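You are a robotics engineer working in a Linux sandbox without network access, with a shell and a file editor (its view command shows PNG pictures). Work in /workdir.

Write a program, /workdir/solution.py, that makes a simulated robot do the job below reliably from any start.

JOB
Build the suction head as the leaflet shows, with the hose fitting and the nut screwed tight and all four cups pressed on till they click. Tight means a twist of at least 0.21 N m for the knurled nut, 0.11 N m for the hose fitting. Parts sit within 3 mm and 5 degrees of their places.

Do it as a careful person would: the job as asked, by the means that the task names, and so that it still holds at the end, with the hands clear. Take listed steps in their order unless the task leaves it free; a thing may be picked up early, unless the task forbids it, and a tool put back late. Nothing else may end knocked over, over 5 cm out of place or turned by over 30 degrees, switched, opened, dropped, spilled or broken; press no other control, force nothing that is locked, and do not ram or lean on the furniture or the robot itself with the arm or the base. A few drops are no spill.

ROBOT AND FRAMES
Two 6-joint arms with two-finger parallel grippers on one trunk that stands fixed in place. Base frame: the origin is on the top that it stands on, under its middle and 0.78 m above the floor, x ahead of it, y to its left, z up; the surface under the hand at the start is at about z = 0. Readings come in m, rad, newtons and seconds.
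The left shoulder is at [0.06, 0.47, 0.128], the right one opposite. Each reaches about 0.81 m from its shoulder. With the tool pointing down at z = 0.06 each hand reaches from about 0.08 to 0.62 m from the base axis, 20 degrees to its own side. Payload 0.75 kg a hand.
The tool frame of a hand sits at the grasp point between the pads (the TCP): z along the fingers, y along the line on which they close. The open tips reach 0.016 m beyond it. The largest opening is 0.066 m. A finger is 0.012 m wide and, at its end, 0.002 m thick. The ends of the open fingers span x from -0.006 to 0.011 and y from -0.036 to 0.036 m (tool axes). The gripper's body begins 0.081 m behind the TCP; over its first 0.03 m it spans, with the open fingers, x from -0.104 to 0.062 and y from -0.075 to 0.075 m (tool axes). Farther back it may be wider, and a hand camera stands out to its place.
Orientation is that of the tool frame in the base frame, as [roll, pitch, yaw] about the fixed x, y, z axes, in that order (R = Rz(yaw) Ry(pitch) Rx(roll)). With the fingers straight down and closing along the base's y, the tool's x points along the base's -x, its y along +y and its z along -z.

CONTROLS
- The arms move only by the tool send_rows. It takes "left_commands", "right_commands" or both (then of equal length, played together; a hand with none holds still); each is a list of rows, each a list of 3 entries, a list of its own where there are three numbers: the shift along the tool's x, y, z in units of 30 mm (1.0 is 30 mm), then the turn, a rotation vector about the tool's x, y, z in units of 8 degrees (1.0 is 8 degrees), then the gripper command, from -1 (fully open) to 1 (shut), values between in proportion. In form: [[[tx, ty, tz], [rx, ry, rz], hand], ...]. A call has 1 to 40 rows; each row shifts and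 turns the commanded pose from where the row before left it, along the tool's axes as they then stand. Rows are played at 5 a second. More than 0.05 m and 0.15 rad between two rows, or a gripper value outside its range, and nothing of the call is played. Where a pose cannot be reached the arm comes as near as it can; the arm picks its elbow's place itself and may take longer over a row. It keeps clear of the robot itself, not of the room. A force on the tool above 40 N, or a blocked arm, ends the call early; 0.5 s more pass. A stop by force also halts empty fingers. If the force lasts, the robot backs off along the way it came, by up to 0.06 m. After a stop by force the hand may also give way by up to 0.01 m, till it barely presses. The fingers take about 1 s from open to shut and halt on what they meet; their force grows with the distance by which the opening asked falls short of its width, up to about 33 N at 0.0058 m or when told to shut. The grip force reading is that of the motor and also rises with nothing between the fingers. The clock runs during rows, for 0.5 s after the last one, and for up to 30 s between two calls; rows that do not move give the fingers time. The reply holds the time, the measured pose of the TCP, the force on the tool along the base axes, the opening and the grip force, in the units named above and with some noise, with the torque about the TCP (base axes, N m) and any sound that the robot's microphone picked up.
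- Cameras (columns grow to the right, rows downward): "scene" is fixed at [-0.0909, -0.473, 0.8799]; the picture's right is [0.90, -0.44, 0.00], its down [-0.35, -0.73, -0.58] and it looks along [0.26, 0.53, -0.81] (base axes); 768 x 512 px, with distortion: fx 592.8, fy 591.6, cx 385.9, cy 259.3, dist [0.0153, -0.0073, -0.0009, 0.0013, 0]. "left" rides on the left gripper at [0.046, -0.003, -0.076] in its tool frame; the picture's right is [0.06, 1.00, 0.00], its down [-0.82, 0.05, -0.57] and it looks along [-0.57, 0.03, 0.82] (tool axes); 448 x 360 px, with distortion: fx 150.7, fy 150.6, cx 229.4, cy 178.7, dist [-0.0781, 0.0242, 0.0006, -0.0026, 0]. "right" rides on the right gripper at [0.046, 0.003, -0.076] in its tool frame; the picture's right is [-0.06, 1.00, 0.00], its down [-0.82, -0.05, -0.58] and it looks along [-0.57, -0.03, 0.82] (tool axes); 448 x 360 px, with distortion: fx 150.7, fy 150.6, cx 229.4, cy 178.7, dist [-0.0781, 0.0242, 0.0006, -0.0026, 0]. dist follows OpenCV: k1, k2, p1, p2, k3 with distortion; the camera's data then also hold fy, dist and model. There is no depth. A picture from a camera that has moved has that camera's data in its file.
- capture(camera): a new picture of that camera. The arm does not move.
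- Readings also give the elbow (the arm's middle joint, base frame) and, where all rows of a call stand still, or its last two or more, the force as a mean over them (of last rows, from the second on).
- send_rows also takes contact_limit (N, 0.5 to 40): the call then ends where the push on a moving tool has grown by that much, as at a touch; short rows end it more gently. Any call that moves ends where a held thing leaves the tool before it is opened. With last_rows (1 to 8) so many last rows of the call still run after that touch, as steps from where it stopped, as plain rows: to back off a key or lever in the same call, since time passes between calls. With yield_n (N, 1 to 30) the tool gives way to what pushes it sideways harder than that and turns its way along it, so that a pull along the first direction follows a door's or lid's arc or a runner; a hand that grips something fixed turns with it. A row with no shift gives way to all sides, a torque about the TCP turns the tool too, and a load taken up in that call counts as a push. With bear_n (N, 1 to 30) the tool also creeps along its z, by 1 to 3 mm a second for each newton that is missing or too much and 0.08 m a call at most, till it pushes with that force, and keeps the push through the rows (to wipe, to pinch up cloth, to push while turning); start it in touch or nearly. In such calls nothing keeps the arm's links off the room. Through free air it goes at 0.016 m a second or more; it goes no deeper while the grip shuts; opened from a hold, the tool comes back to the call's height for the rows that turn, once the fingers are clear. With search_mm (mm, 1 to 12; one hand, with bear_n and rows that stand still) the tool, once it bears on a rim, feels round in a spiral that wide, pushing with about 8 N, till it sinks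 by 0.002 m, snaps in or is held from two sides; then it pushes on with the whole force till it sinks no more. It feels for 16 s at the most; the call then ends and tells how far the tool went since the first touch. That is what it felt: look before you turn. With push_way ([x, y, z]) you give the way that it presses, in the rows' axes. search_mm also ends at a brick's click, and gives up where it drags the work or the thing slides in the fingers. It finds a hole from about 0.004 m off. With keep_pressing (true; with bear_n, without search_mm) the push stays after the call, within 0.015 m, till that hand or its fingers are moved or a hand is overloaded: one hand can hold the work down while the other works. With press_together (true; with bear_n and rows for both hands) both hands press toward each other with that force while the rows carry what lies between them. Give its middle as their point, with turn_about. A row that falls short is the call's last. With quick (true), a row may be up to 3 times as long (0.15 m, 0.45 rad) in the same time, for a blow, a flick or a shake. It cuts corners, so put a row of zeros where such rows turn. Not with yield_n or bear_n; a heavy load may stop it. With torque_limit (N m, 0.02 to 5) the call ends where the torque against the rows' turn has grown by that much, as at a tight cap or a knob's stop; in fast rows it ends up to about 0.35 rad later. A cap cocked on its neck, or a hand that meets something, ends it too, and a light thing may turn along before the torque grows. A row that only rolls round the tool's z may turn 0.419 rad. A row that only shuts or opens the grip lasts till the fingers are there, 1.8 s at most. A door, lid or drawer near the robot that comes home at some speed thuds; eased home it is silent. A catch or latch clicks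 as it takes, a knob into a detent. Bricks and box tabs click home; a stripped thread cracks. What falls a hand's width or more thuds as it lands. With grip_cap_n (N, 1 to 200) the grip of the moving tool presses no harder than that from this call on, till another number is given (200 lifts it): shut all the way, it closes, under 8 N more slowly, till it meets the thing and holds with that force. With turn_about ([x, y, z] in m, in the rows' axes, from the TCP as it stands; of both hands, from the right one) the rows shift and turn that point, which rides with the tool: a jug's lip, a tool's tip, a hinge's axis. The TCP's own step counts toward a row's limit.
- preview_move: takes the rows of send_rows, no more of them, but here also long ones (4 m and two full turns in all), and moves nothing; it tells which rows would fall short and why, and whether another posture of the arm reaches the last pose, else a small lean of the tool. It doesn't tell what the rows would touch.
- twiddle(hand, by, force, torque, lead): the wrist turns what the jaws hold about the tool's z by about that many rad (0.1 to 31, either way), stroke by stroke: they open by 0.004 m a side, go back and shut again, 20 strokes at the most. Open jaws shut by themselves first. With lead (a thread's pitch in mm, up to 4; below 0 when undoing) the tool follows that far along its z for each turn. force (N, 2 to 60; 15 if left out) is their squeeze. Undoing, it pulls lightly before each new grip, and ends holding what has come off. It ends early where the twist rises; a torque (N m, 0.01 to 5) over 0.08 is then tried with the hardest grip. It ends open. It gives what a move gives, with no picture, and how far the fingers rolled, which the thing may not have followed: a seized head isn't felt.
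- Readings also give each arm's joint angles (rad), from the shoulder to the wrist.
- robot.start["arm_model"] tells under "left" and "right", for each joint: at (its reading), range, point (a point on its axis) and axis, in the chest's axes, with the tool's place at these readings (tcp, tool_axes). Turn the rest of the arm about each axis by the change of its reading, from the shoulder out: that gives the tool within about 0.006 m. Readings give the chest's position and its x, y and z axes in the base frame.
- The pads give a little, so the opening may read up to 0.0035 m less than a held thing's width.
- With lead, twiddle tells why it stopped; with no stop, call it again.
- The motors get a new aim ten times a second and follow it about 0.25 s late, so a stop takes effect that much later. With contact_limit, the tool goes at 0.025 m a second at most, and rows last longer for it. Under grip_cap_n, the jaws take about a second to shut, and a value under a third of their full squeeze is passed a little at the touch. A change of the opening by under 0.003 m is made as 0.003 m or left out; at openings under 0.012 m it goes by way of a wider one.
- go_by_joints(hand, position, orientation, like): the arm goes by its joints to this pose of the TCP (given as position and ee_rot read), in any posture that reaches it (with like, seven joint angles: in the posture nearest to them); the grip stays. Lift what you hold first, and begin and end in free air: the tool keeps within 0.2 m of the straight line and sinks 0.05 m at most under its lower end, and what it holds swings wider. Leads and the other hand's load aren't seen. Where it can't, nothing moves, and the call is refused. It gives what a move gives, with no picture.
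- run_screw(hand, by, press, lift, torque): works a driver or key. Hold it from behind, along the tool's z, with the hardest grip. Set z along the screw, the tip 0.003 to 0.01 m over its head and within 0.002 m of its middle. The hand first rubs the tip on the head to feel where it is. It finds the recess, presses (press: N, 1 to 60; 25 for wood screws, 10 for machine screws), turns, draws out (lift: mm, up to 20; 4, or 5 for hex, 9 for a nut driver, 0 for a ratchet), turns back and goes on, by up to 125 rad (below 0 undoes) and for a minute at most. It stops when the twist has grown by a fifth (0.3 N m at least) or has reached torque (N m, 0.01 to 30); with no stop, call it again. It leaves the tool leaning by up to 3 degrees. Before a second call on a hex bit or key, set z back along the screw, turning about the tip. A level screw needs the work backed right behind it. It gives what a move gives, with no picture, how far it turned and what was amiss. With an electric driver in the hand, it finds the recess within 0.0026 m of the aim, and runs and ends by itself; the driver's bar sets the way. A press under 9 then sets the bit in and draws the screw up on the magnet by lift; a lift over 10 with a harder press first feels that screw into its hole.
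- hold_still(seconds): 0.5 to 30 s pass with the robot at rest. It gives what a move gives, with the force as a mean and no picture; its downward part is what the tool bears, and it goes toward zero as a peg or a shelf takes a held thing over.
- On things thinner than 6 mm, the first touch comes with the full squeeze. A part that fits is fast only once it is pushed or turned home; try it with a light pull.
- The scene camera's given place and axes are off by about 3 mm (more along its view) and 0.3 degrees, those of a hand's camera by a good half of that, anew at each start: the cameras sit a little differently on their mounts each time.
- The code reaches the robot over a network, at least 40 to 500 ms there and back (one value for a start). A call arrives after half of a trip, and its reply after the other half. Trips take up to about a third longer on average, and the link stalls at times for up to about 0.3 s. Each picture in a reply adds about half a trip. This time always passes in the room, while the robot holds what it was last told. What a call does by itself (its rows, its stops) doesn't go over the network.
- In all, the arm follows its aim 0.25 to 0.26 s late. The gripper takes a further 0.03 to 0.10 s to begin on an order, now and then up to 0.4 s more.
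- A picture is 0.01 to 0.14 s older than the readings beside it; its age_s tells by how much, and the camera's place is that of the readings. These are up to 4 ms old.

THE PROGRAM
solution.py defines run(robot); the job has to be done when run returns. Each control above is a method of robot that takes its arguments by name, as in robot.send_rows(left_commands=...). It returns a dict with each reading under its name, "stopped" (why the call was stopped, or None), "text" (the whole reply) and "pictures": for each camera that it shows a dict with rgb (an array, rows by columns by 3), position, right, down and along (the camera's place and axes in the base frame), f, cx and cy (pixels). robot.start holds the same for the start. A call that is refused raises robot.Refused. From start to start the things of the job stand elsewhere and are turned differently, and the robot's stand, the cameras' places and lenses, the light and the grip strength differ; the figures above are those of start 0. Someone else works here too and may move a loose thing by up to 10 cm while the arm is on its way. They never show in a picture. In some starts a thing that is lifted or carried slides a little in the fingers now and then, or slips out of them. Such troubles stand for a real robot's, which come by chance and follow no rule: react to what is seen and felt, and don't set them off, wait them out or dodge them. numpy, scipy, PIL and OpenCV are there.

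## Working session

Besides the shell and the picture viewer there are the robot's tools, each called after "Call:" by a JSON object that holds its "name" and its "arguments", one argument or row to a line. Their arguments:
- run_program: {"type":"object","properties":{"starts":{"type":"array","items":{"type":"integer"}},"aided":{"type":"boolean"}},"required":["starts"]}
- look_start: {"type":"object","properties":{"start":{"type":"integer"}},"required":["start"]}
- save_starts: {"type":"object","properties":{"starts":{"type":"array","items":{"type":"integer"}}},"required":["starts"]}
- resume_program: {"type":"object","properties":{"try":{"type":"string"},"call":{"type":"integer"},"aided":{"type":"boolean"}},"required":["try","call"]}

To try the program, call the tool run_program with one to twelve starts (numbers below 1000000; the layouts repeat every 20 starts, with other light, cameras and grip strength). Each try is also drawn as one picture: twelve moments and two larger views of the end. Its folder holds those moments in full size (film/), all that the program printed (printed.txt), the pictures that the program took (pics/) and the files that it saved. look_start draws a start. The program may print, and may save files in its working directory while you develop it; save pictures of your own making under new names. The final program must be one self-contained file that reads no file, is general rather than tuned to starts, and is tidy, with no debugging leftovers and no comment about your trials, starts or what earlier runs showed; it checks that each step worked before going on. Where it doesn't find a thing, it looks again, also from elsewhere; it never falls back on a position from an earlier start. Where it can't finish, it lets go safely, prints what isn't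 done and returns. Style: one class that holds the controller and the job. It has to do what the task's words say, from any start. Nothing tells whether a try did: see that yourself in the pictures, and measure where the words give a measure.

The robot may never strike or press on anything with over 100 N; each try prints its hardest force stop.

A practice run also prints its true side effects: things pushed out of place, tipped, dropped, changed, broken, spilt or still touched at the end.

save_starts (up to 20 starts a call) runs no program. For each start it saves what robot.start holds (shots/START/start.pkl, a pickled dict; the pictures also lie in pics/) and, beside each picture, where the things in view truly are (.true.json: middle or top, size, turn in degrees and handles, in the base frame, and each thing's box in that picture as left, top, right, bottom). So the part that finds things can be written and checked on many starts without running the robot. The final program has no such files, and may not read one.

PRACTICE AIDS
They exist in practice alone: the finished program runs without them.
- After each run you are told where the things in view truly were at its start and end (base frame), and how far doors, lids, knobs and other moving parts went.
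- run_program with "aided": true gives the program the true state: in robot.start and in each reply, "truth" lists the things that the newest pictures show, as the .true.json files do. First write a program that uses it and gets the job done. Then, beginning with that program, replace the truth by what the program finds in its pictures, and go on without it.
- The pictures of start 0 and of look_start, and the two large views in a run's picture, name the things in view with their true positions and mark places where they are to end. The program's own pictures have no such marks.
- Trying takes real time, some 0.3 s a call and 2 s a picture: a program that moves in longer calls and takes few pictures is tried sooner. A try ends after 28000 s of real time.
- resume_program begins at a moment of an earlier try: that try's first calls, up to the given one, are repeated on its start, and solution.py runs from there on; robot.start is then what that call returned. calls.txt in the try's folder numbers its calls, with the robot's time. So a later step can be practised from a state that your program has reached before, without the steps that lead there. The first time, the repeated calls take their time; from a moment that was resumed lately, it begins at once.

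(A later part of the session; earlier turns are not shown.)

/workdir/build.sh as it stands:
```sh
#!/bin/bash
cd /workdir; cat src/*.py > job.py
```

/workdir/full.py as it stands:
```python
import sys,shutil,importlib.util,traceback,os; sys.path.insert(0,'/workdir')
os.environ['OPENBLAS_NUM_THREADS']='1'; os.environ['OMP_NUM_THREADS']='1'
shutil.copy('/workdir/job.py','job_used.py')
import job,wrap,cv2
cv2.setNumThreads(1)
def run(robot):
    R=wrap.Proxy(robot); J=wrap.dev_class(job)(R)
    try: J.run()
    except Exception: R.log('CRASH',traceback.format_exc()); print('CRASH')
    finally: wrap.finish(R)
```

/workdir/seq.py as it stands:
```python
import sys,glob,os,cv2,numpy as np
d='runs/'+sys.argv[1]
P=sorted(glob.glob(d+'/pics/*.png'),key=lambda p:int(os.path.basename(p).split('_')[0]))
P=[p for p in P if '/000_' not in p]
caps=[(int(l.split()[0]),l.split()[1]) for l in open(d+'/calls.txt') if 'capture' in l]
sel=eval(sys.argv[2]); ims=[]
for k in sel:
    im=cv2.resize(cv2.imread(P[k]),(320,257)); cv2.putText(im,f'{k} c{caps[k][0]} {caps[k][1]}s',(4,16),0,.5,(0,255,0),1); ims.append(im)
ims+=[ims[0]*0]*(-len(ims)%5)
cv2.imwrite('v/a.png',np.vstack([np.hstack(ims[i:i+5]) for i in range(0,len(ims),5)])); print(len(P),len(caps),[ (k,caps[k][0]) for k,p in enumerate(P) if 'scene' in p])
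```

```bash
cd /workdir && cat src/g_job.py
```

```text
    # ------------------------------------------------------------ the steps of the leaflet

    def assembly(self):
        return [thing for thing in self.things if self.block in (thing, thing.parent)]

    def block_suits(self, T):
        """Whether the block would lie level and firm at a pose, and not keep the flat parts from being laid on it."""
        def hinders(thing):
            return (not self.plan_if(self.block, T, thing, [T @ pose(p=EZ * thing.how.seat)], SLIGHT_TILTS)
                    and self.plan_if(self.block, NOWHERE, thing, [self.where(thing)], SLIGHT_TILTS))

        corners = apply(inv(self.where(self.board)) @ T, slab((-95, 130), (-18, 18), BLOCK[2]).points)
        level = abs(T[2, 0]) < 1.5 * DEG and abs(T[2, 1]) < 2.5 * DEG
        return (level and (abs(corners[:, :2]) < self.board.shape.high[:2]).all()
                and not any(hinders(thing) for thing in (self.gasket, self.plate) if thing.seat is None))

    def block_places(self):
        """Poses for the block on the board, the best first, each with the loose parts that are in its way."""
        B = self.where(self.board)
        poses = np.array([B @ pose(rot(EZ * yaw * DEG), [x, y - B[1, 3], self.board_top - self.block.shape.low[2]])
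                          for x in np.arange(-0.095, 0.011, 0.015) for y in np.arange(-0.1, 0.07, 0.015)
                          for yaw in (*range(-120, -59, 10), *range(60, 121, 10))])
        room = self.clearance(poses, self.block.shape.skin + 10 * MM * EZ, self.parts + self.assembly())
        places, now = [], self.where(self.block)
        for T in poses[room > 7 * MM]:
            in_way = [part for part in self.loose_parts()
                      if self.gap_between(part, self.block.shape, T) < (0.012 if self.upright(part) else 0.03)]
            reach = max(norm((T[:3, 3] - arm.shoulder)[:2]) for arm in self.arms)
            askew = 0.1 * abs(T[0, 0]) + (abs(T[0, 0]) > 0.2) + 0.02 * angle(T[:3, 0], now[:3, 0])
            places.append((reach + askew + 0.07 * len(in_way) + 2 * max(0, 0.2 - T[0, 3]), T, in_way))
        return [place[1:] for place in sorted(places, key=itemgetter(0))]

    def settle_block(self):
        """Moves the block to a level place between the arms, unless it lies at one."""
        for _ in range(8):
            self.locate(self.block)
            self.note('block at', self.where(self.block)[:3, 3] * 1000, self.where(self.block)[:2, 2] / DEG)
            self.block_ready = self.block_suits(self.where(self.block))
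            if self.block_ready:
                return
            places = self.block_places()[:40]
            for T, in_way in places:
                if self.plan(self.block, [T], SLIGHT_TILTS) and self.block_suits(T):
                    if all(self.clear_away(part, self.block.shape, T) for part in in_way):
                        self.move(self.block, [T], SLIGHT_TILTS)
                        break
            else:
                if not self.make_room(self.block, [T for T, _ in places[:8]], SLIGHT_TILTS):
                    break
        raise RuntimeError('the block has no good place')

    def fetch(self, thing, x):
        """Takes a thing in a grip with which it can be put on the block at x. Gives the arm and the thing's seat."""
        tilts = NO_TILT if thing.how.pitch else SLIGHT_TILTS if thing in self.slabs else TILTS
        for _ in range(6):
            self.locate(thing)
            seat, upright = self.where(self.block) @ pose(p=[x * MM, 0, thing.how.seat]), self.upright(thing)
            way = self.plan(thing, [seat], tilts) if upright or thing.kind not in ('fitting', 'nut', 'cup') else None
            if way:
                self.note('fetch', thing.kind, way.arm.name, way.merit, angle(way.grip[:3, 2], -EZ) / DEG)
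                seat = inv(self.where(self.block)) @ way.goal
                self.take(way.arm, thing, way.grip)
                return way.arm, seat
            if thing in self.slabs:
                better = self.block_ready = self.make_room(thing, [seat], tilts)
            else:
                better = (self.stand_up(thing, seat[:3, 3] if upright else (seat + self.where(thing))[:3, 3] / 2)
                          or self.make_room(thing, self.handy_places(thing, None)[:8], ALL_TILTS))
            if not better:
                break
        raise RuntimeError(f'the {thing.kind} cannot be brought to its place')

    def mount(self, thing, x):
        """Puts a thing in its place on the block; one with a thread is only started on it."""
        arm, seat = self.fetch(thing, x)
        how, thing.aim, thing.turned = thing.how, seat, 0.0
        for _ in range(3):
            goal = self.line_up(arm, self.block, seat, how.entry)
            depth = how.start
            if thing is self.gasket:
                depth = max(0, FINGERTIP[2] - self.between(arm, thing)[2, 3])
            left = self.sink(arm, goal, depth, how.entry)
            if left < how.slack:
                break
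            self.note('RETRY', thing.kind, left * 1000)
            self.rise(arm, how.entry - depth - left + 0.02)
            self.shaken(2)
        else:
            raise RuntimeError(f'the {thing.kind} does not go on')
        if how.pitch:
            start = arm.q[5]
            self.roll(arm, min(self.roll_range(arm, thing)[1] - start, 2.5), 0.2, MM, torque_limit=0.1)
            thing.turned = arm.q[5] - start
        self.release(arm, self.block)
        self.shaken(1)
        if thing in self.slabs:
            self.loosen(thing, spread(1, 2))
        else:
            turn = thing.base[:3, :3]
            thing.base = pose(swing(turn[:, 2], EZ) @ turn, seat[:3, 3] + depth * EZ)
        self.check(arm, thing)
        if thing in self.slabs and not self.is_down(thing):
            raise RuntimeError(f'the {thing.kind} is not down')
        thing.aim, thing.seat = None, seat

    def is_down(self, slab):
        T = self.between(self.block, slab)
        error = T[:3, 3] - slab.how.seat * EZ
        self.note('mounted', slab.kind, T[:2, 2] / DEG, T[1, 0] / DEG, error * 1000)
        return norm(error[:2]) < 6 * MM and abs(error[2]) < 2.5 * MM and max(abs(T[1:3, 0])) < 2 * DEG

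    def make_sure(self, thing):
        """Looks closely whether a thing sits at the place to which it was brought."""
        if thing in self.slabs:
            self.put(thing, self.block, thing.aim, spread(1.5, 2.5))
            there = self.inspect(thing)
            sits = there and self.is_down(thing)
        else:
            height = max(0, thing.how.start - thing.turned * thing.how.pitch / (2 * np.pi))
            thing.parent, thing.base, thing.lost = self.block, shifted(thing.aim, height * EZ), False
            views = self.close_looks(self.nearest_arm(thing), self.colour_spot(thing), [thing])
            sits = there = self.shown(views, thing, spread([1, 1, 20], [1, 1, 1.5]))[1] > 0.24
        self.note('make sure', thing.kind, there, sits)
        thing.aim, thing.seat = None, thing.aim if sits else None
        if not there:
            self.lose(thing)

    def shaken(self, amount):
        """The block and the board may have shifted a little."""
        self.loosen(self.block, amount * spread([0, 0, 0.6], [1.2, 1.2, 0]))
        self.loosen(self.board, amount * spread([0, 0, 0.05], [0.3, 0.3, 0]))

    def tighten(self, part):
        """Runs a started part down its thread, stroke by stroke, and tightens it slowly with the block held down."""
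        way = self.plan(part, [self.where(part)], NO_TILT)
        if way is None:
            raise RuntimeError(f'the {part.kind} cannot be reached')
        arm, how, seated, stops = way.arm, part.how, False, 0
        lead = how.pitch / (2 * np.pi)
        self.reach_round(arm, part, shifted(way.grip, 1.5 * MM * EZ))
        lowest = self.where(arm)[2, 3] - (part.base - part.seat)[2, 3]
        low, high = self.roll_range(arm, part)
        while stops < (1 if part.turned * lead > 0.85 * how.start else 3):
            if part.turned * lead > 2 * how.start:
                part.seat = None
                raise RuntimeError(f'the {part.kind} is not on its thread')
            self.roll(arm, -((arm.q[5] - low) // (60 * DEG)) * 60 * DEG, 0.41)
            self.shut(arm, part)
            start, room = arm.q[5], high - arm.q[5]
            if seated:
                self.push(arm, 12)
                reply = self.roll(arm, min(room, 0.95), 0.025, torque_limit=how.twist)
            else:
                sink = np.clip(self.where(arm)[2, 3] - lowest, 0, room * lead)
                reply = self.roll(arm, room, 0.14, sink, torque_limit=0.07)
            stopped = 'torque grew' in (reply['stopped'] or '')
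            twist = -arm.base[:3, 2] @ reply[arm.name + '_ft_torque']
            part.turned += max(arm.q[5] - start, 0.1)
            part.base = shifted(part.base, -EZ * min((arm.q[5] - start) * lead, (part.base - part.seat)[2, 3]))
            self.note('stroke', seated, stopped, 'turned %.2f total %.2f twist %.2f' % (arm.q[5] - start, part.turned, twist), 'gap', arm.gap, self.between(self.block, arm)[:3, 3] * 1000)
            if seated and not reply['cut']:
                self.push(arm, 0, 2)
            self.set_jaws(arm, arm.gap + 12 * MM)
            stops = stops + 1 if seated and stopped else 0
            seated = stopped or seated and abs(twist) > 0.15
        part.fast = True
        turn = self.between(self.block, arm)[:3, :3] @ way.grip[:3, :3].T
        part.base = pose(swing(turn[:, 2], EZ) @ turn, part.seat[:3, 3])
        self.rise(arm, 0.04)
        self.shaken(4)
        self.check(arm, self.block)

    def press(self, cup):
        """Presses a cup on with the shut fingers, harder and harder till it clicks."""
        way = self.plan_touch(cup, NO_TILT)
        if way is None:
            raise RuntimeError('a cup cannot be reached')
        arm = way.arm
        self.touch(arm, cup, way.grip)
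        for force in range(14, 50, 5):
            self.sounds.clear()
            reply = self.push(arm, force, 3)
            self.note('press', force, reply[arm.name + '_force'], self.between(self.block, arm)[:3, 3] * 1000)
            if reply['cut'] or any('snap' in sound for sound in self.sounds):
                break
        cup.fast = any('snap' in sound for sound in self.sounds)
        self.push(arm, 0, 2)
        self.rise(arm, 0.03)
        self.shaken(1)
        if not cup.fast:
            raise RuntimeError('the cup does not click')

    def mount_next(self, parts, side):
        """Mounts the loose part that lies farthest to one side on the free place farthest to that side."""
        def turn(part):
            _, y, z = self.where(part)[:3, 3]
            return side * y + 2 * (z > 0.03) - 9 * part.lost

        free = [x for x in BORES if all(part.seat is None or abs(part.seat[0, 3] / MM - x) > 9 for part in parts)]
        self.mount(max((part for part in parts if part.seat is None), key=turn),
                   max(free, key=lambda x: side * x * self.where(self.block)[1, 0]))

    def press_next(self):
        self.press(min((cup for cup in self.cups if not cup.fast), key=lambda cup: self.where(cup)[1, 3]))

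    def take_stock(self, attempt):
        """Surveys the work area, and searches for all that is lost or no longer at its place."""
        views = self.survey(attempt)
        if not (self.board.lost or self.block.lost):
            for part in self.loose_parts():
                size, share, _ = self.shown(views, part, spread(2, 3))
                if size > 150 and share < (0.1 if part is self.fitting else 0.2):
                    self.lose(part)
            for kind in ('stem', 'cup', 'nut', 'fitting'):
                self.search(views, kind)
        self.surveyed = not any(thing.lost for thing in self.slabs)

    def find_all(self):
        """Searches for all things, from more places while something is missing."""
        for attempt in range(3):
            if any(thing.lost for thing in self.slabs + self.parts):
                self.take_stock(attempt)
        if not self.surveyed:
            raise RuntimeError('the board and the large parts were not all found')

    def draw_back(self):
        """Puts down what a hand holds, lets go, and draws the hands back."""
        for arm in self.arms:
            if arm.held is not None:
                self.put_back(arm)
            if not arm.parked:
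                self.set_jaws(arm, min(max(arm.gap + 12 * MM, arm.asked), OPEN))
                if self.where(arm)[2, 3] < 0.16:
                    self.rise(arm, 0.05)
                self.park(arm)

    def put_back(self, arm):
        """Sets the held thing down where it was taken or, failing that, on what is under it."""
        thing = arm.held
        try:
            self.rise(arm, max(0.01, 0.12 - self.where(arm)[2, 3]))
            self.set_down(arm, thing.home)
            thing.aim = None
        except (RuntimeError, self.robot.Refused):
            if arm.held is not None:
                self.nudge(arm, np.r_[0, 0, 0, -EZ * self.where(arm)[2, 3]], 30, contact_limit=12)
                self.release(arm, self.board)
                self.lose(thing)

    def recover(self):
        """After a trouble: frees the hands, and makes sure again of where things are."""
        self.draw_back()
        self.shaken(4)
        view = self.seek_slabs(self.scene)
        if not self.block.lost and not self.confirm(view, self.block) and not self.inspect(self.block):
            self.lose(self.block)
        if self.block.lost and self.surveyed:
            self.locate(self.block)
        for thing in self.things:
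            if thing.aim is not None:
                self.make_sure(thing)
        self.take_stock(len(self.bad_poses) - 1)

    def steps_left(self):
        """The steps of the leaflet that are not done, in their order."""
        def loose(*things):
            return any(thing.seat is None for thing in things)

        steps = ((not self.surveyed, 'find the parts', self.find_all),
                 (not self.block_ready, 'lay the block ready', self.settle_block),
                 (loose(self.fitting), 'put in the hose fitting', lambda: self.mount(self.fitting, PORT)),
                 (not self.fitting.fast, 'tighten the hose fitting', lambda: self.tighten(self.fitting)),
                 (loose(self.gasket), 'lay on the gasket', lambda: self.mount(self.gasket, 0)),
                 (loose(*self.stems), 'put in the stems', lambda: self.mount_next(self.stems, -1)),
                 (loose(self.plate), 'lay on the clamp plate', lambda: self.mount(self.plate, 0)),
                 (loose(self.nut), 'put on the nut', lambda: self.mount(self.nut, 0)),
                 (not self.nut.fast, 'tighten the nut', lambda: self.tighten(self.nut)),
                 (loose(*self.cups), 'put on the cups', lambda: self.mount_next(self.cups, 1)),
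                 (not all(cup.fast for cup in self.cups), 'press on the cups', self.press_next))
        return [(name, step) for left, name, step in steps if left]

    def attempt(self, *actions):
        """Runs actions. Gives what went wrong, or None."""
        try:
            for action in actions:
                action()
        except Exception as trouble:
            self.note('TROUBLE', trouble if isinstance(trouble, RuntimeError) else 'CRASH ' + __import__('traceback').format_exc())
            self.bad_poses.append(self.target)
            return str(trouble)
        return None

    def run(self):
        trouble, failures = None, []
        while self.steps_left() and len(failures) < 40:
            name, step = self.steps_left()[0]
            if failures.count(name) > 12:
                break
            self.mark('recover' if trouble else name)
            trouble = self.attempt(self.recover if trouble else step)
            failures += [name] * bool(trouble)
        for _ in range(3):
            if self.attempt(self.draw_back) is None:
                break
        if self.steps_left():
            print(f'Not done: {", ".join(name for name, _ in self.steps_left())}. Last trouble: {trouble}.')
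        else:
            print('The suction head is built.')
```

```bash
cd /workdir && python3 seq.py 046_start244 "range(30,70)" | cut -c1-600; cat wrap.py; cat dry.py | head -60
```

```text
901 901 [(0, 5), (68, 276), (69, 277), (84, 317), (85, 318), (96, 341), (111, 381), (112, 382), (123, 405), (134, 428), (145, 451), (156, 474), (167, 497), (178, 520), (189, 543), (190, 544), (201, 567), (212, 590), (225, 618), (236, 641), (247, 664), (258, 687), (269, 710), (270, 711), (281, 734), (292, 757), (303, 780), (314, 803), (325, 826), (340, 858), (351, 881), (352, 882), (363, 905), (374, 928), (385, 951), (396, 974), (407, 997), (418, 1020), (429, 1043), (430, 1044), (441, 1067), (452, 1090), (463, 1113), (474, 1136), (485, 1159), (496, 1182), (507, 1205), (508, 1206), (521, 1234), 
"""dev wrapper: logs calls, snapshots the job state at every picture"""
import sys,os,pickle,time,io,traceback,copy,zlib
sys.path.insert(0,'/workdir')
import numpy as np
np.set_printoptions(precision=1,suppress=True,linewidth=200)
class Proxy:
    def __init__(s,robot,n0=0):
        s._r=robot; s.start=robot.start; s.Refused=robot.Refused; s.n=n0; s.f=open('log.txt','w'); s.calls=[]; s.clock=0; s.last=robot.start; s.truth=None; s.truths={}
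    def log(s,*a):
        print(f'[{s.n} {s.clock:.0f}s]',*a,file=s.f,flush=True)
    def __getattr__(s,k):
        fn=getattr(s._r,k)
        def call(**kw):
            try: r=fn(**kw)
            except s.Refused as e: s.log('REFUSED',k,e); raise
            s.n+=1; s.clock=r.get('clock',s.clock)
            if 'clock' in r: s.last=r
            if r.get('truth'): s.truth=r['truth']; s.truths[s.n]=r['truth']
            s.calls.append((s.n,k,kw,{a:b for a,b in r.items() if a!='pictures'}))
            extra={a:b for a,b in r.items() if a not in s.start and a not in('pictures','taken','truth') and 'mean force' not in a and 'joints allow' not in a and 'allow a turn' not in a and 'stops so far' not in a}
            extra={a:b for a,b in extra.items() if not a.startswith('stopped in')}
            if r.get('stopped') or extra: s.log('  ',k,(r.get('stopped') or '').split(';')[0],extra or '')
            return r
        return call
def dumps(J,job):
    b=io.BytesIO(); p=pickle.Pickler(b); ids={id(v):k for k,v in job.SHAPES.items()}; ids[id(J.robot)]='robot'
    p.persistent_id=lambda o:ids.get(id(o)); p.dump({k:v for k,v in J.__dict__.items() if k not in('views',)}); return b.getvalue()
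def loads(data,job,J,robot=None):
    u=pickle.Unpickler(io.BytesIO(data)); u.persistent_load=lambda k:robot if k=='robot' else job.SHAPES[k]
    J.__dict__.update(u.load()); J.views=[]
    for t in J.things:
        for k,v in dict(guess=(.3,None),attempts=0).items(): t.__dict__.setdefault(k,v)
    for a in J.arms: a.__dict__.setdefault('pace',1.0)
    return J
def snapshot(J,job,name):
    os.makedirs('st',exist_ok=True); open(f'st/{name}.pkl','wb').write(zlib.compress(dumps(J,job),1))
def restore(path,job,cls=None,robot=None):
    return loads(zlib.decompress(open(path,'rb').read()),job,object.__new__(cls or job.SuctionHeadJob),robot)
def dev_class(job):
    class Dev(job.SuctionHeadJob):
        def snap(s,camera):
            snapshot(s,job,'%03d_%s'%(s.robot.n+1,camera.name)); return super().snap(camera)
        def note(s,*a): s.robot.log(*[round(float(x),2) if isinstance(x,(float,np.floating)) and abs(x)>.1 else x for x in a])
        def mark(s,name):
            s.read(s.robot.hold_still(seconds=.5)); snapshot(s,job,'step%03d'%s.robot.n); s.robot.log('STEP',name,'cpu',round(time.process_time()))
    return Dev
def finish(R):
    pickle.dump((R.start,R.calls),open('calls.pkl','wb')); pickle.dump(R.truths,open('truths.pkl','wb')); R.log('cpu',round(time.process_time()))
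"""kinematic dry run of the whole job logic (no pictures, no physics)"""
import os; os.environ['OPENBLAS_NUM_THREADS']='1'
import sys,pickle,json,time,numpy as np,job,traceback
from job import *
cv2.setNumThreads(1)
np.set_printoptions(precision=0,suppress=True,linewidth=200)
class Rob:
    Refused=KeyError
    def __init__(s,k): s.start=pickle.load(open(f'/workdir/shots/{k}/start.pkl','rb'))
class Dry(SuctionHeadJob):
    def note(s,*a):
        if a[0] in('move','drag','TROUBLE','route','SLIP','HIT','fetch'): s.log.append(' '.join(str(round(float(x),1) if isinstance(x,float) else x) for x in a))
    def mark(s,n): s.step=n
    def command_for(s,arm,q,push=0): return forward(arm,q)[0]
    def sync(s,arm): arm.command=arm.base; arm.synced=True
    def correct(s,arm,e): pass
    def send(s,arm,cmds,**o):
        arm.offset=np.zeros(6)
        if arm.held is not None and s.slip is not None and len(cmds)>2:
            s.slip-=1
            if s.slip<0:
                s.slip=None; T=cmds[s.rng.integers(len(cmds))]; arm.command=arm.base=T; arm.q=inverse(arm,T); s.fall(arm)
        T=cmds[-1]; q=inverse(arm,T)
        if np.isnan(q).any(): T,q=arm.base,arm.q
        arm.command=arm.base=T; arm.q=q
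        if arm.held is None: arm.gap=arm.asked
        return {'cut':False,'stopped':None,arm.name+'_force':np.zeros(3)}
    def fall(s,arm):
        t=arm.held; arm.held=None; T=s.where(t); t.parent=s.board; t.aim=None
        if t.slot is not None: s.x[t.slot]=0
        s.scatter(t,apply(T,t.shape.middle),T); s.note('SLIP',t.kind,s.where(t)[:3,3]*1000,s.where(t)[:3,2]*10); raise RuntimeError('slip')
    def scatter(s,t,c,T=None,roll=0.06):
        for k in range(400):
            if t in s.slabs: R=rot(EZ*(np.arctan2(T[1,0],T[0,0])+s.rng.normal()*.08))
            else: R=rot(EZ*s.rng.uniform(0,7))@rot(EY*DEG*s.rng.choice(dict(stem=[92],cup=[0,73,73,180],nut=[0,90],fitting=[0,90,90,180])[t.kind]))
            P=s.dropped(t.shape,pose(R,c+np.r_[s.rng.normal(size=2)*(.005+k*.0002),0])@pose(p=-t.shape.middle),[t])
            sk=apply(P,t.shape.skin); z=sk[:,2].min()
            if t in s.slabs:
                g=np.array([(x,y,t.shape.low[2]) for x in np.linspace(t.shape.low[0],t.shape.high[0],50) for y in np.linspace(t.shape.low[1],t.shape.high[1],6)])
                if (z<.0075 or z<.016 and k>5) and s.clearance(shifted(P,EZ*.0015)[None],g,[t])[0]>0: break
            elif z<.0075:
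                if s.clearance(P[None],t.shape.skin,[t])[0]>-.001 and s.clearance(shifted(P,EZ*.002)[None],np.outer(np.linspace(0,1,19),t.shape.high*EZ),[t])[0]>.003: break
        d=rot(EZ*s.rng.uniform(0,7))[0]*MM
        for k in range(int(s.rng.uniform(0,roll)/MM) if t in s.parts else 0):
            if s.clearance(shifted(P,d+EZ*.0015)[None],t.shape.skin,[t])[0]<0: break
            P=shifted(P,d)
        t.base=inv(s.where(s.board))@s.dropped(t.shape,P,[t]); t.lost=False
    def observe(s,c,v=None): return None
    def check(s,*a): pass
    def view_load(s,*a): pass
    def confirm(s,*a): return True
    def seek_slabs(s,c): pass
    def take_stock(s,a): s.survey(a)
    def inspect(s,t):
        s.close_looks(s.nearest_arm(t),s.where(t)[:3,3] if t in s.slabs else s.colour_spot(t),[t]); return True
    def glide(s,arm,T,rows=5,**o): arm.offset=np.zeros(6); return super().glide(arm,T,rows)
    def shut(s,arm,t): arm.asked=0; arm.gap=t.how.gaps.mean()
    def sink(s,arm,goal,depth,entry): s.glide(arm,shifted(goal(),EZ*depth)); return 0
    def is_down(s,t): t.base=t.aim; s.x[t.slot]=0; return True
    def set_down(s,arm,T):
```

View /workdir/v/a.png

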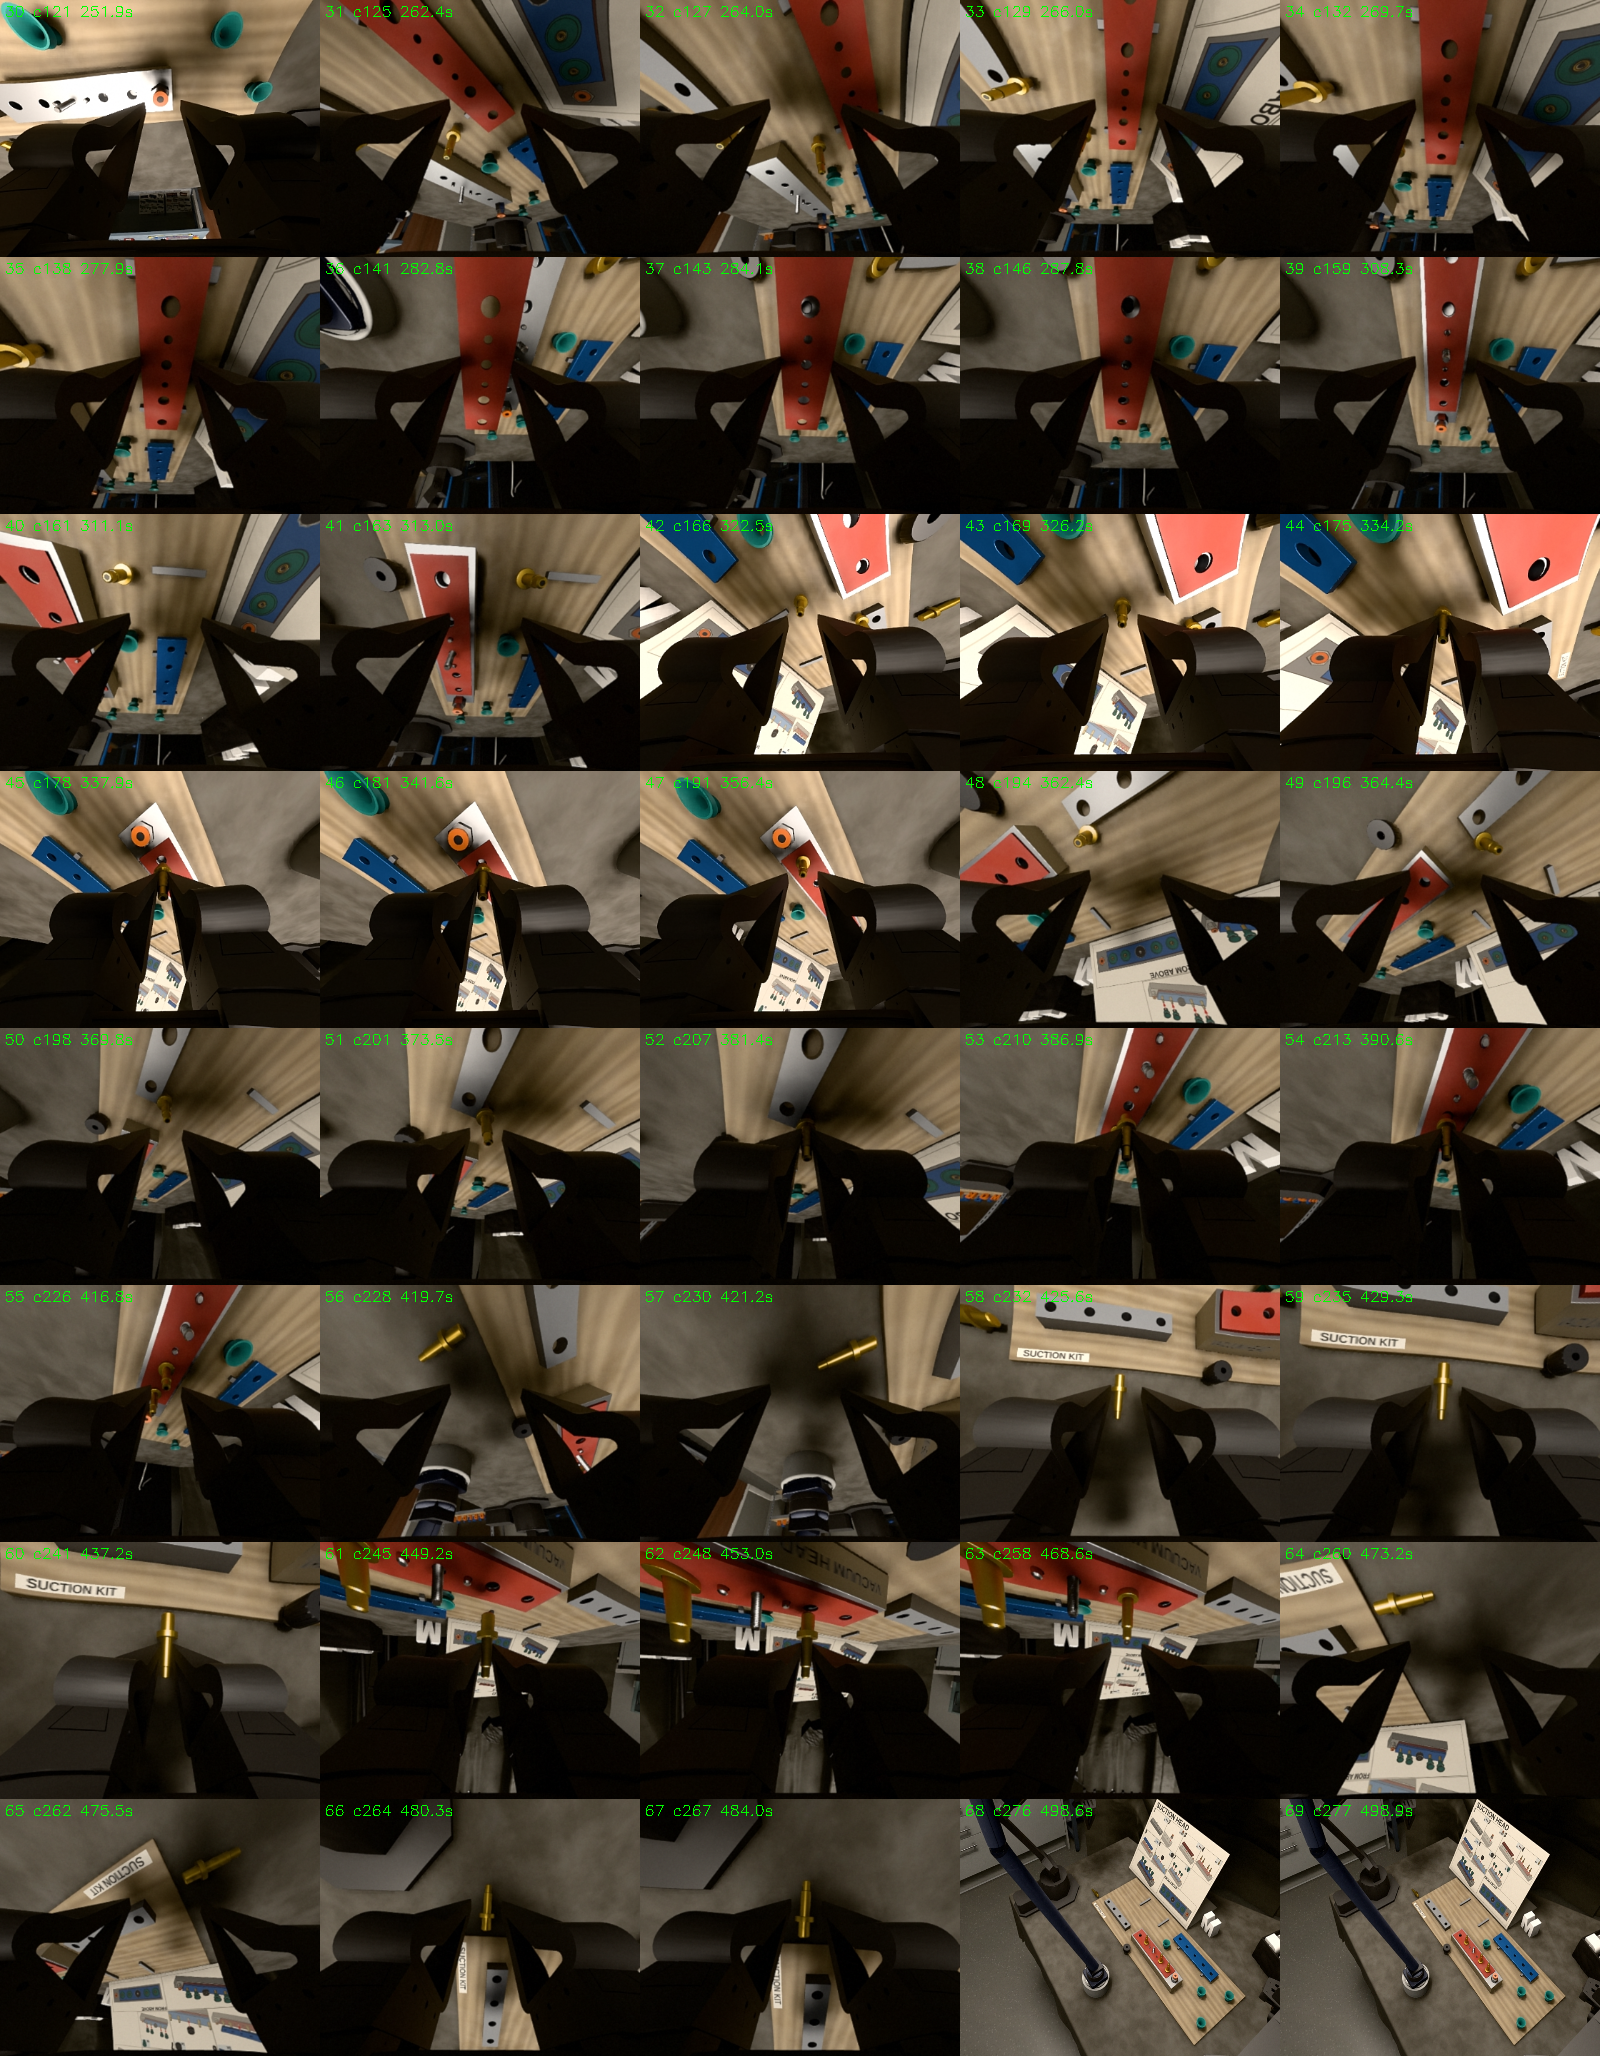

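```bash
cd /workdir && sed -n 262,345p runs/046_start244/calls.txt | tr '\n' ';' ; ./build.sh; cp full.py solution.py; python3 seq.py 046_start244 "list(range(64,70))+list(range(78,97))" >/dev/null
```

```text
262 475.5 s capture;263 480.3 s send_rows;264 480.3 s capture;265 482.2 s send_rows;266 484.0 s send_rows;267 484.0 s capture;268 485.9 s send_rows;269 487.7 s send_rows;270 489.4 s send_rows;271 490.4 s send_rows;272 491.8 s send_rows;273 493.8 s send_rows;274 495.6 s send_rows;275 498.6 s send_rows;276 498.6 s capture;277 498.9 s capture;278 501.2 s send_rows;279 501.2 s capture;280 502.8 s send_rows;281 502.9 s capture;282 504.8 s send_rows;283 504.8 s capture;284 506.5 s send_rows;285 506.6 s capture;286 509.9 s send_rows;287 509.9 s capture;288 513.0 s send_rows;289 515.0 s send_rows;290 515.1 s capture;291 516.5 s send_rows;292 516.6 s capture;293 518.5 s send_rows;294 518.5 s capture;295 520.2 s send_rows;296 520.3 s capture;297 523.6 s send_rows;298 523.7 s capture;299 526.6 s send_rows;300 532.8 s send_rows;301 532.9 s capture;302 535.2 s send_rows;303 535.2 s capture;304 539.8 s send_rows;305 539.9 s capture;306 541.8 s send_rows;307 543.5 s send_rows;308 543.6 s capture;309 545.4 s send_rows;310 547.2 s send_rows;311 549.0 s send_rows;312 550.0 s send_rows;313 551.2 s send_rows;314 552.4 s send_rows;315 554.1 s send_rows;316 557.1 s send_rows;317 557.2 s capture;318 557.4 s capture;319 559.5 s send_rows;320 559.6 s capture;321 561.0 s send_rows;322 561.1 s capture;323 562.9 s send_rows;324 563.0 s capture;325 564.7 s send_rows;326 564.8 s capture;327 568.0 s send_rows;328 568.1 s capture;329 571.8 s send_rows;330 573.6 s send_rows;331 573.7 s capture;332 575.1 s send_rows;333 575.2 s capture;334 577.1 s send_rows;335 577.1 s capture;336 578.8 s send_rows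;337 578.9 s capture;338 582.2 s send_rows;339 582.2 s capture;340 585.9 s send_rows;341 589.8 s capture;342 592.1 s send_rows;343 592.2 s capture;344 593.6 s send_rows;345 593.7 s capture;
```

View /workdir/v/a.png

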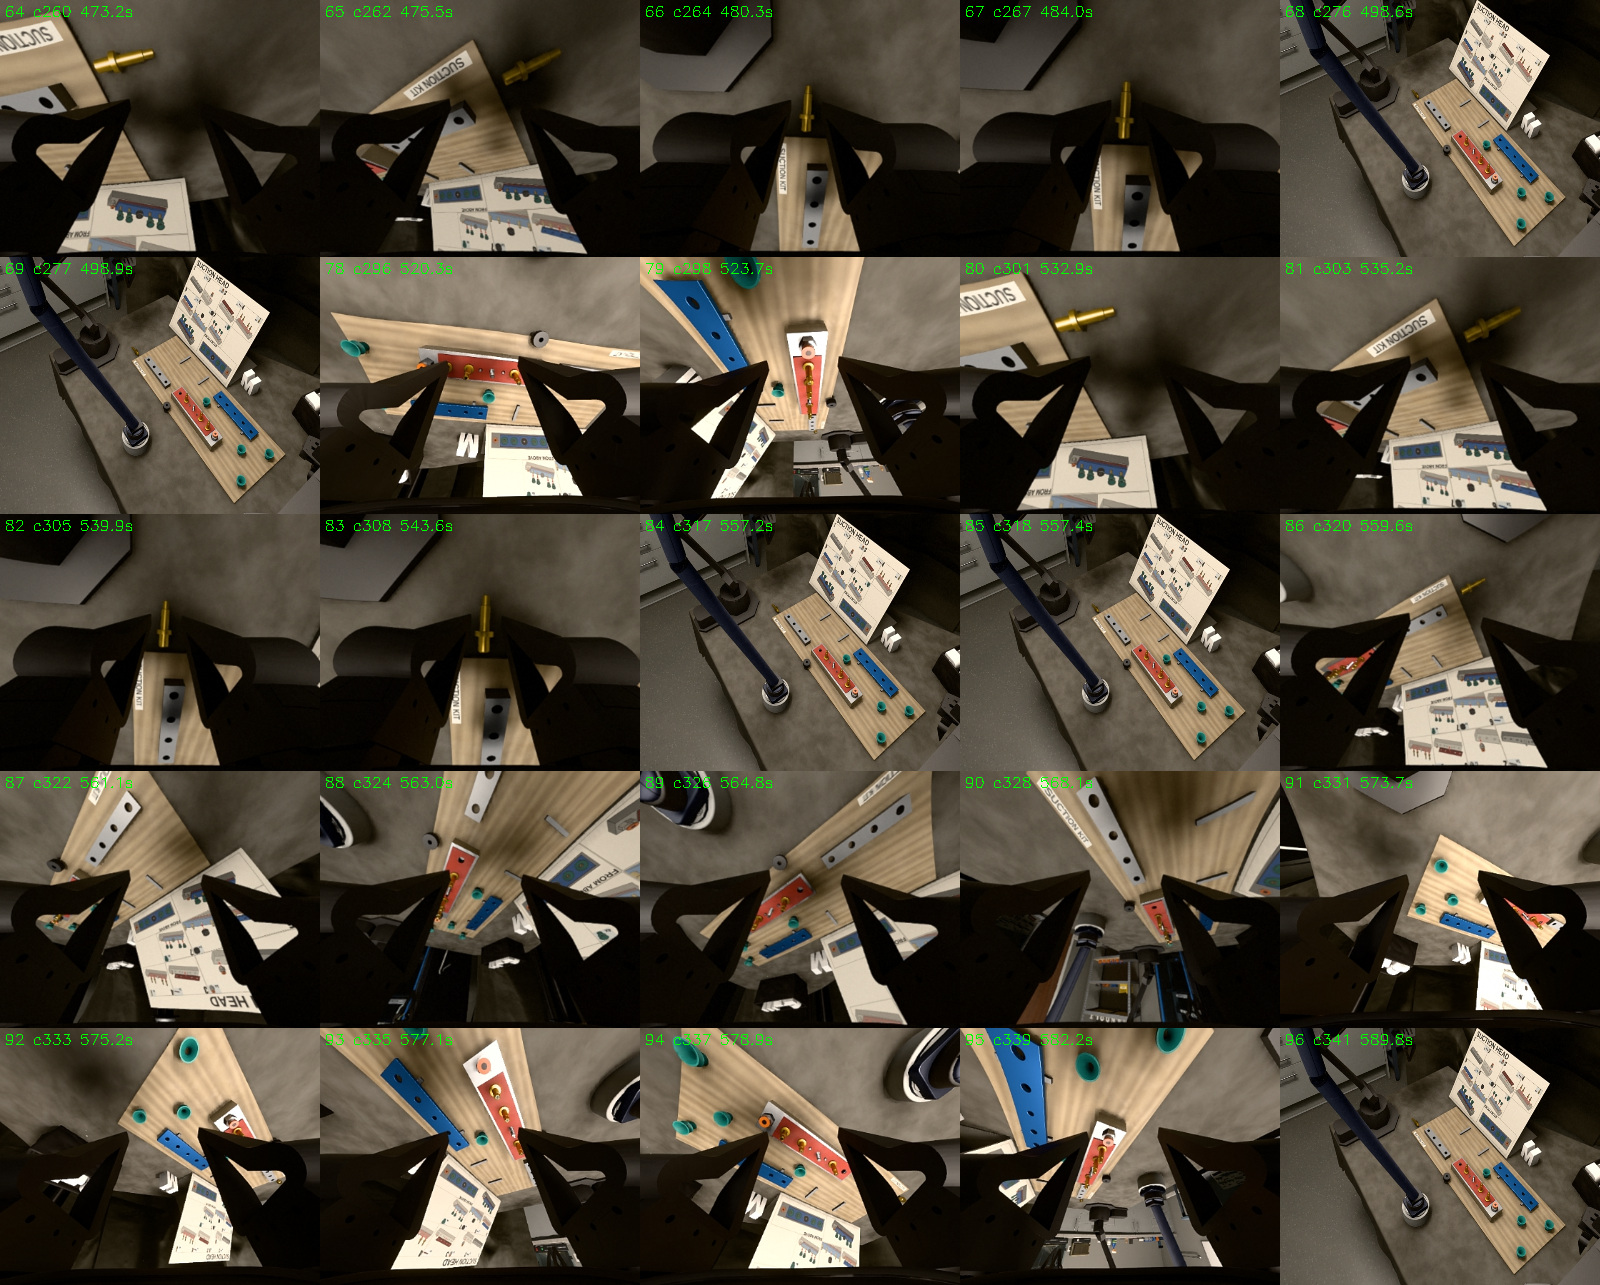

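Call:
{"name": "run_program", "arguments": {
  "starts": [244,249],
  "aided": false
}}

```text
start 244: the program ran to its end; ended at 1655 s after 942 calls; force stops 0; side effects: none; picture: runs/047_start244/film.png
truly, at the start (base frame, m): manifold block middle [0.232, -0.063, 0.037], turned -90.0 degrees; fibre gasket middle [0.367, 0.107, 0.016], turned -90.0 degrees; clamp plate middle [0.367, -0.143, 0.018], turned -90.0 degrees; cup stem middle [0.205, 0.35, 0.008], turned -5.0 degrees; cup stem middle [0.244, 0.113, 0.034], turned 69.0 degrees; cup stem middle [0.309, 0.038, 0.034], turned 94.0 degrees; cup stem middle [0.122, 0.171, 0.008], turned 46.0 degrees; bellows cup middle [0.358, -0.317, 0.019], turned 175.0 degrees; bellows cup middle [0.216, -0.319, 0.019], turned -179.0 degrees; bellows cup middle [0.288, -0.251, 0.019], turned -122.0 degrees; bellows cup middle [0.304, -0.045, 0.019], turned -6.0 degrees; knurled nut middle [0.165, 0.035, 0.016], turned -160.0 degrees; hose fitting middle [0.39, -0.277, 0.017], turned 97.0 degrees; suction kit board middle [0.292, -0.018, 0.012], turned -90.0 degrees; suction head leaflet middle [0.525, 0.175, 0.133], turned -90.0 degrees; letter m middle [0.511, -0.088, 0.03], turned -98.0 degrees
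truly, at the end (base frame, m): manifold block middle [0.23, -0.065, 0.037], turned -90.0 degrees; fibre gasket middle [0.23, -0.049, 0.039], turned -90.0 degrees; clamp plate middle [0.231, -0.049, 0.05], turned -90.0 degrees; cup stem middle [0.231, 0.034, 0.053], turned 123.0 degrees; cup stem middle [0.23, -0.094, 0.053], turned 60.0 degrees; cup stem middle [0.23, -0.134, 0.053], turned 93.0 degrees; cup stem middle [0.231, -0.006, 0.053], turned -12.0 degrees; bellows cup middle [0.23, -0.094, 0.084], turned -155.0 degrees; bellows cup middle [0.23, -0.134, 0.084], turned -164.0 degrees; bellows cup middle [0.231, -0.006, 0.084], turned -43.0 degrees; bellows cup middle [0.231, 0.034, 0.084], turned -10.0 degrees; knurled nut middle [0.231, -0.05, 0.064], turned 168.0 degrees; hose fitting middle [0.23, -0.172, 0.047], turned -31.0 degrees; letter a middle [0.59, -0.364, 0.072], turned -11.0 degrees; letter w middle [0.609, -0.434, 0.072], turned -101.0 degrees; letter r middle [0.591, -0.304, 0.072], turned -101.0 degrees
The suction head is built.

start 249: the program ran to its end; ended at 1654 s after 880 calls; force stops 2, the hardest at 40 N; side effects: none; picture: runs/047_start249/film.png
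truly, at the start (base frame, m): manifold block middle [0.212, -0.016, 0.035], turned 162.0 degrees; fibre gasket middle [0.417, 0.107, 0.016], turned -90.0 degrees; clamp plate middle [0.417, -0.143, 0.018], turned -90.0 degrees; cup stem middle [0.34, 0.135, 0.034], turned 163.0 degrees; cup stem middle [0.171, 0.261, 0.008], turned 46.0 degrees; cup stem middle [0.42, 0.31, 0.034], turned -47.0 degrees; cup stem middle [0.23, -0.145, 0.034], turned 171.0 degrees; bellows cup middle [0.296, -0.165, 0.019], turned -174.0 degrees; bellows cup middle [0.466, -0.334, 0.019], turned 91.0 degrees; bellows cup middle [0.26, -0.326, 0.019], turned 35.0 degrees; bellows cup middle [0.315, -0.239, 0.019], turned -71.0 degrees; knurled nut middle [0.413, 0.242, 0.016], turned -35.0 degrees; hose fitting middle [0.363, -0.149, 0.017], turned 43.0 degrees; suction kit board middle [0.342, -0.018, 0.012], turned -90.0 degrees; letter m middle [0.561, -0.088, 0.03], turned -98.0 degrees; letter r middle [0.641, -0.304, 0.072], turned -101.0 degrees
truly, at the end (base frame, m): manifold block middle [0.302, -0.01, 0.037], turned -101.0 degrees; fibre gasket middle [0.305, 0.004, 0.039], turned -101.0 degrees; clamp plate middle [0.305, 0.004, 0.05], turned -101.0 degrees; cup stem middle [0.297, -0.039, 0.053], turned 154.0 degrees; cup stem middle [0.313, 0.048, 0.053], turned -168.0 degrees; cup stem middle [0.321, 0.087, 0.053], turned 83.0 degrees; cup stem middle [0.289, -0.078, 0.053], turned 178.0 degrees; bellows cup middle [0.321, 0.087, 0.084], turned 166.0 degrees; bellows cup middle [0.289, -0.078, 0.084], turned 143.0 degrees; bellows cup middle [0.297, -0.039, 0.084], turned 57.0 degrees; bellows cup middle [0.313, 0.048, 0.084], turned -69.0 degrees; knurled nut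 middle [0.305, 0.005, 0.064], turned 158.0 degrees; hose fitting middle [0.282, -0.115, 0.047], turned -90.0 degrees; letter a middle [0.64, -0.364, 0.072], turned -11.0 degrees; letter w middle [0.659, -0.434, 0.072], turned -101.0 degrees
The suction head is built.
```

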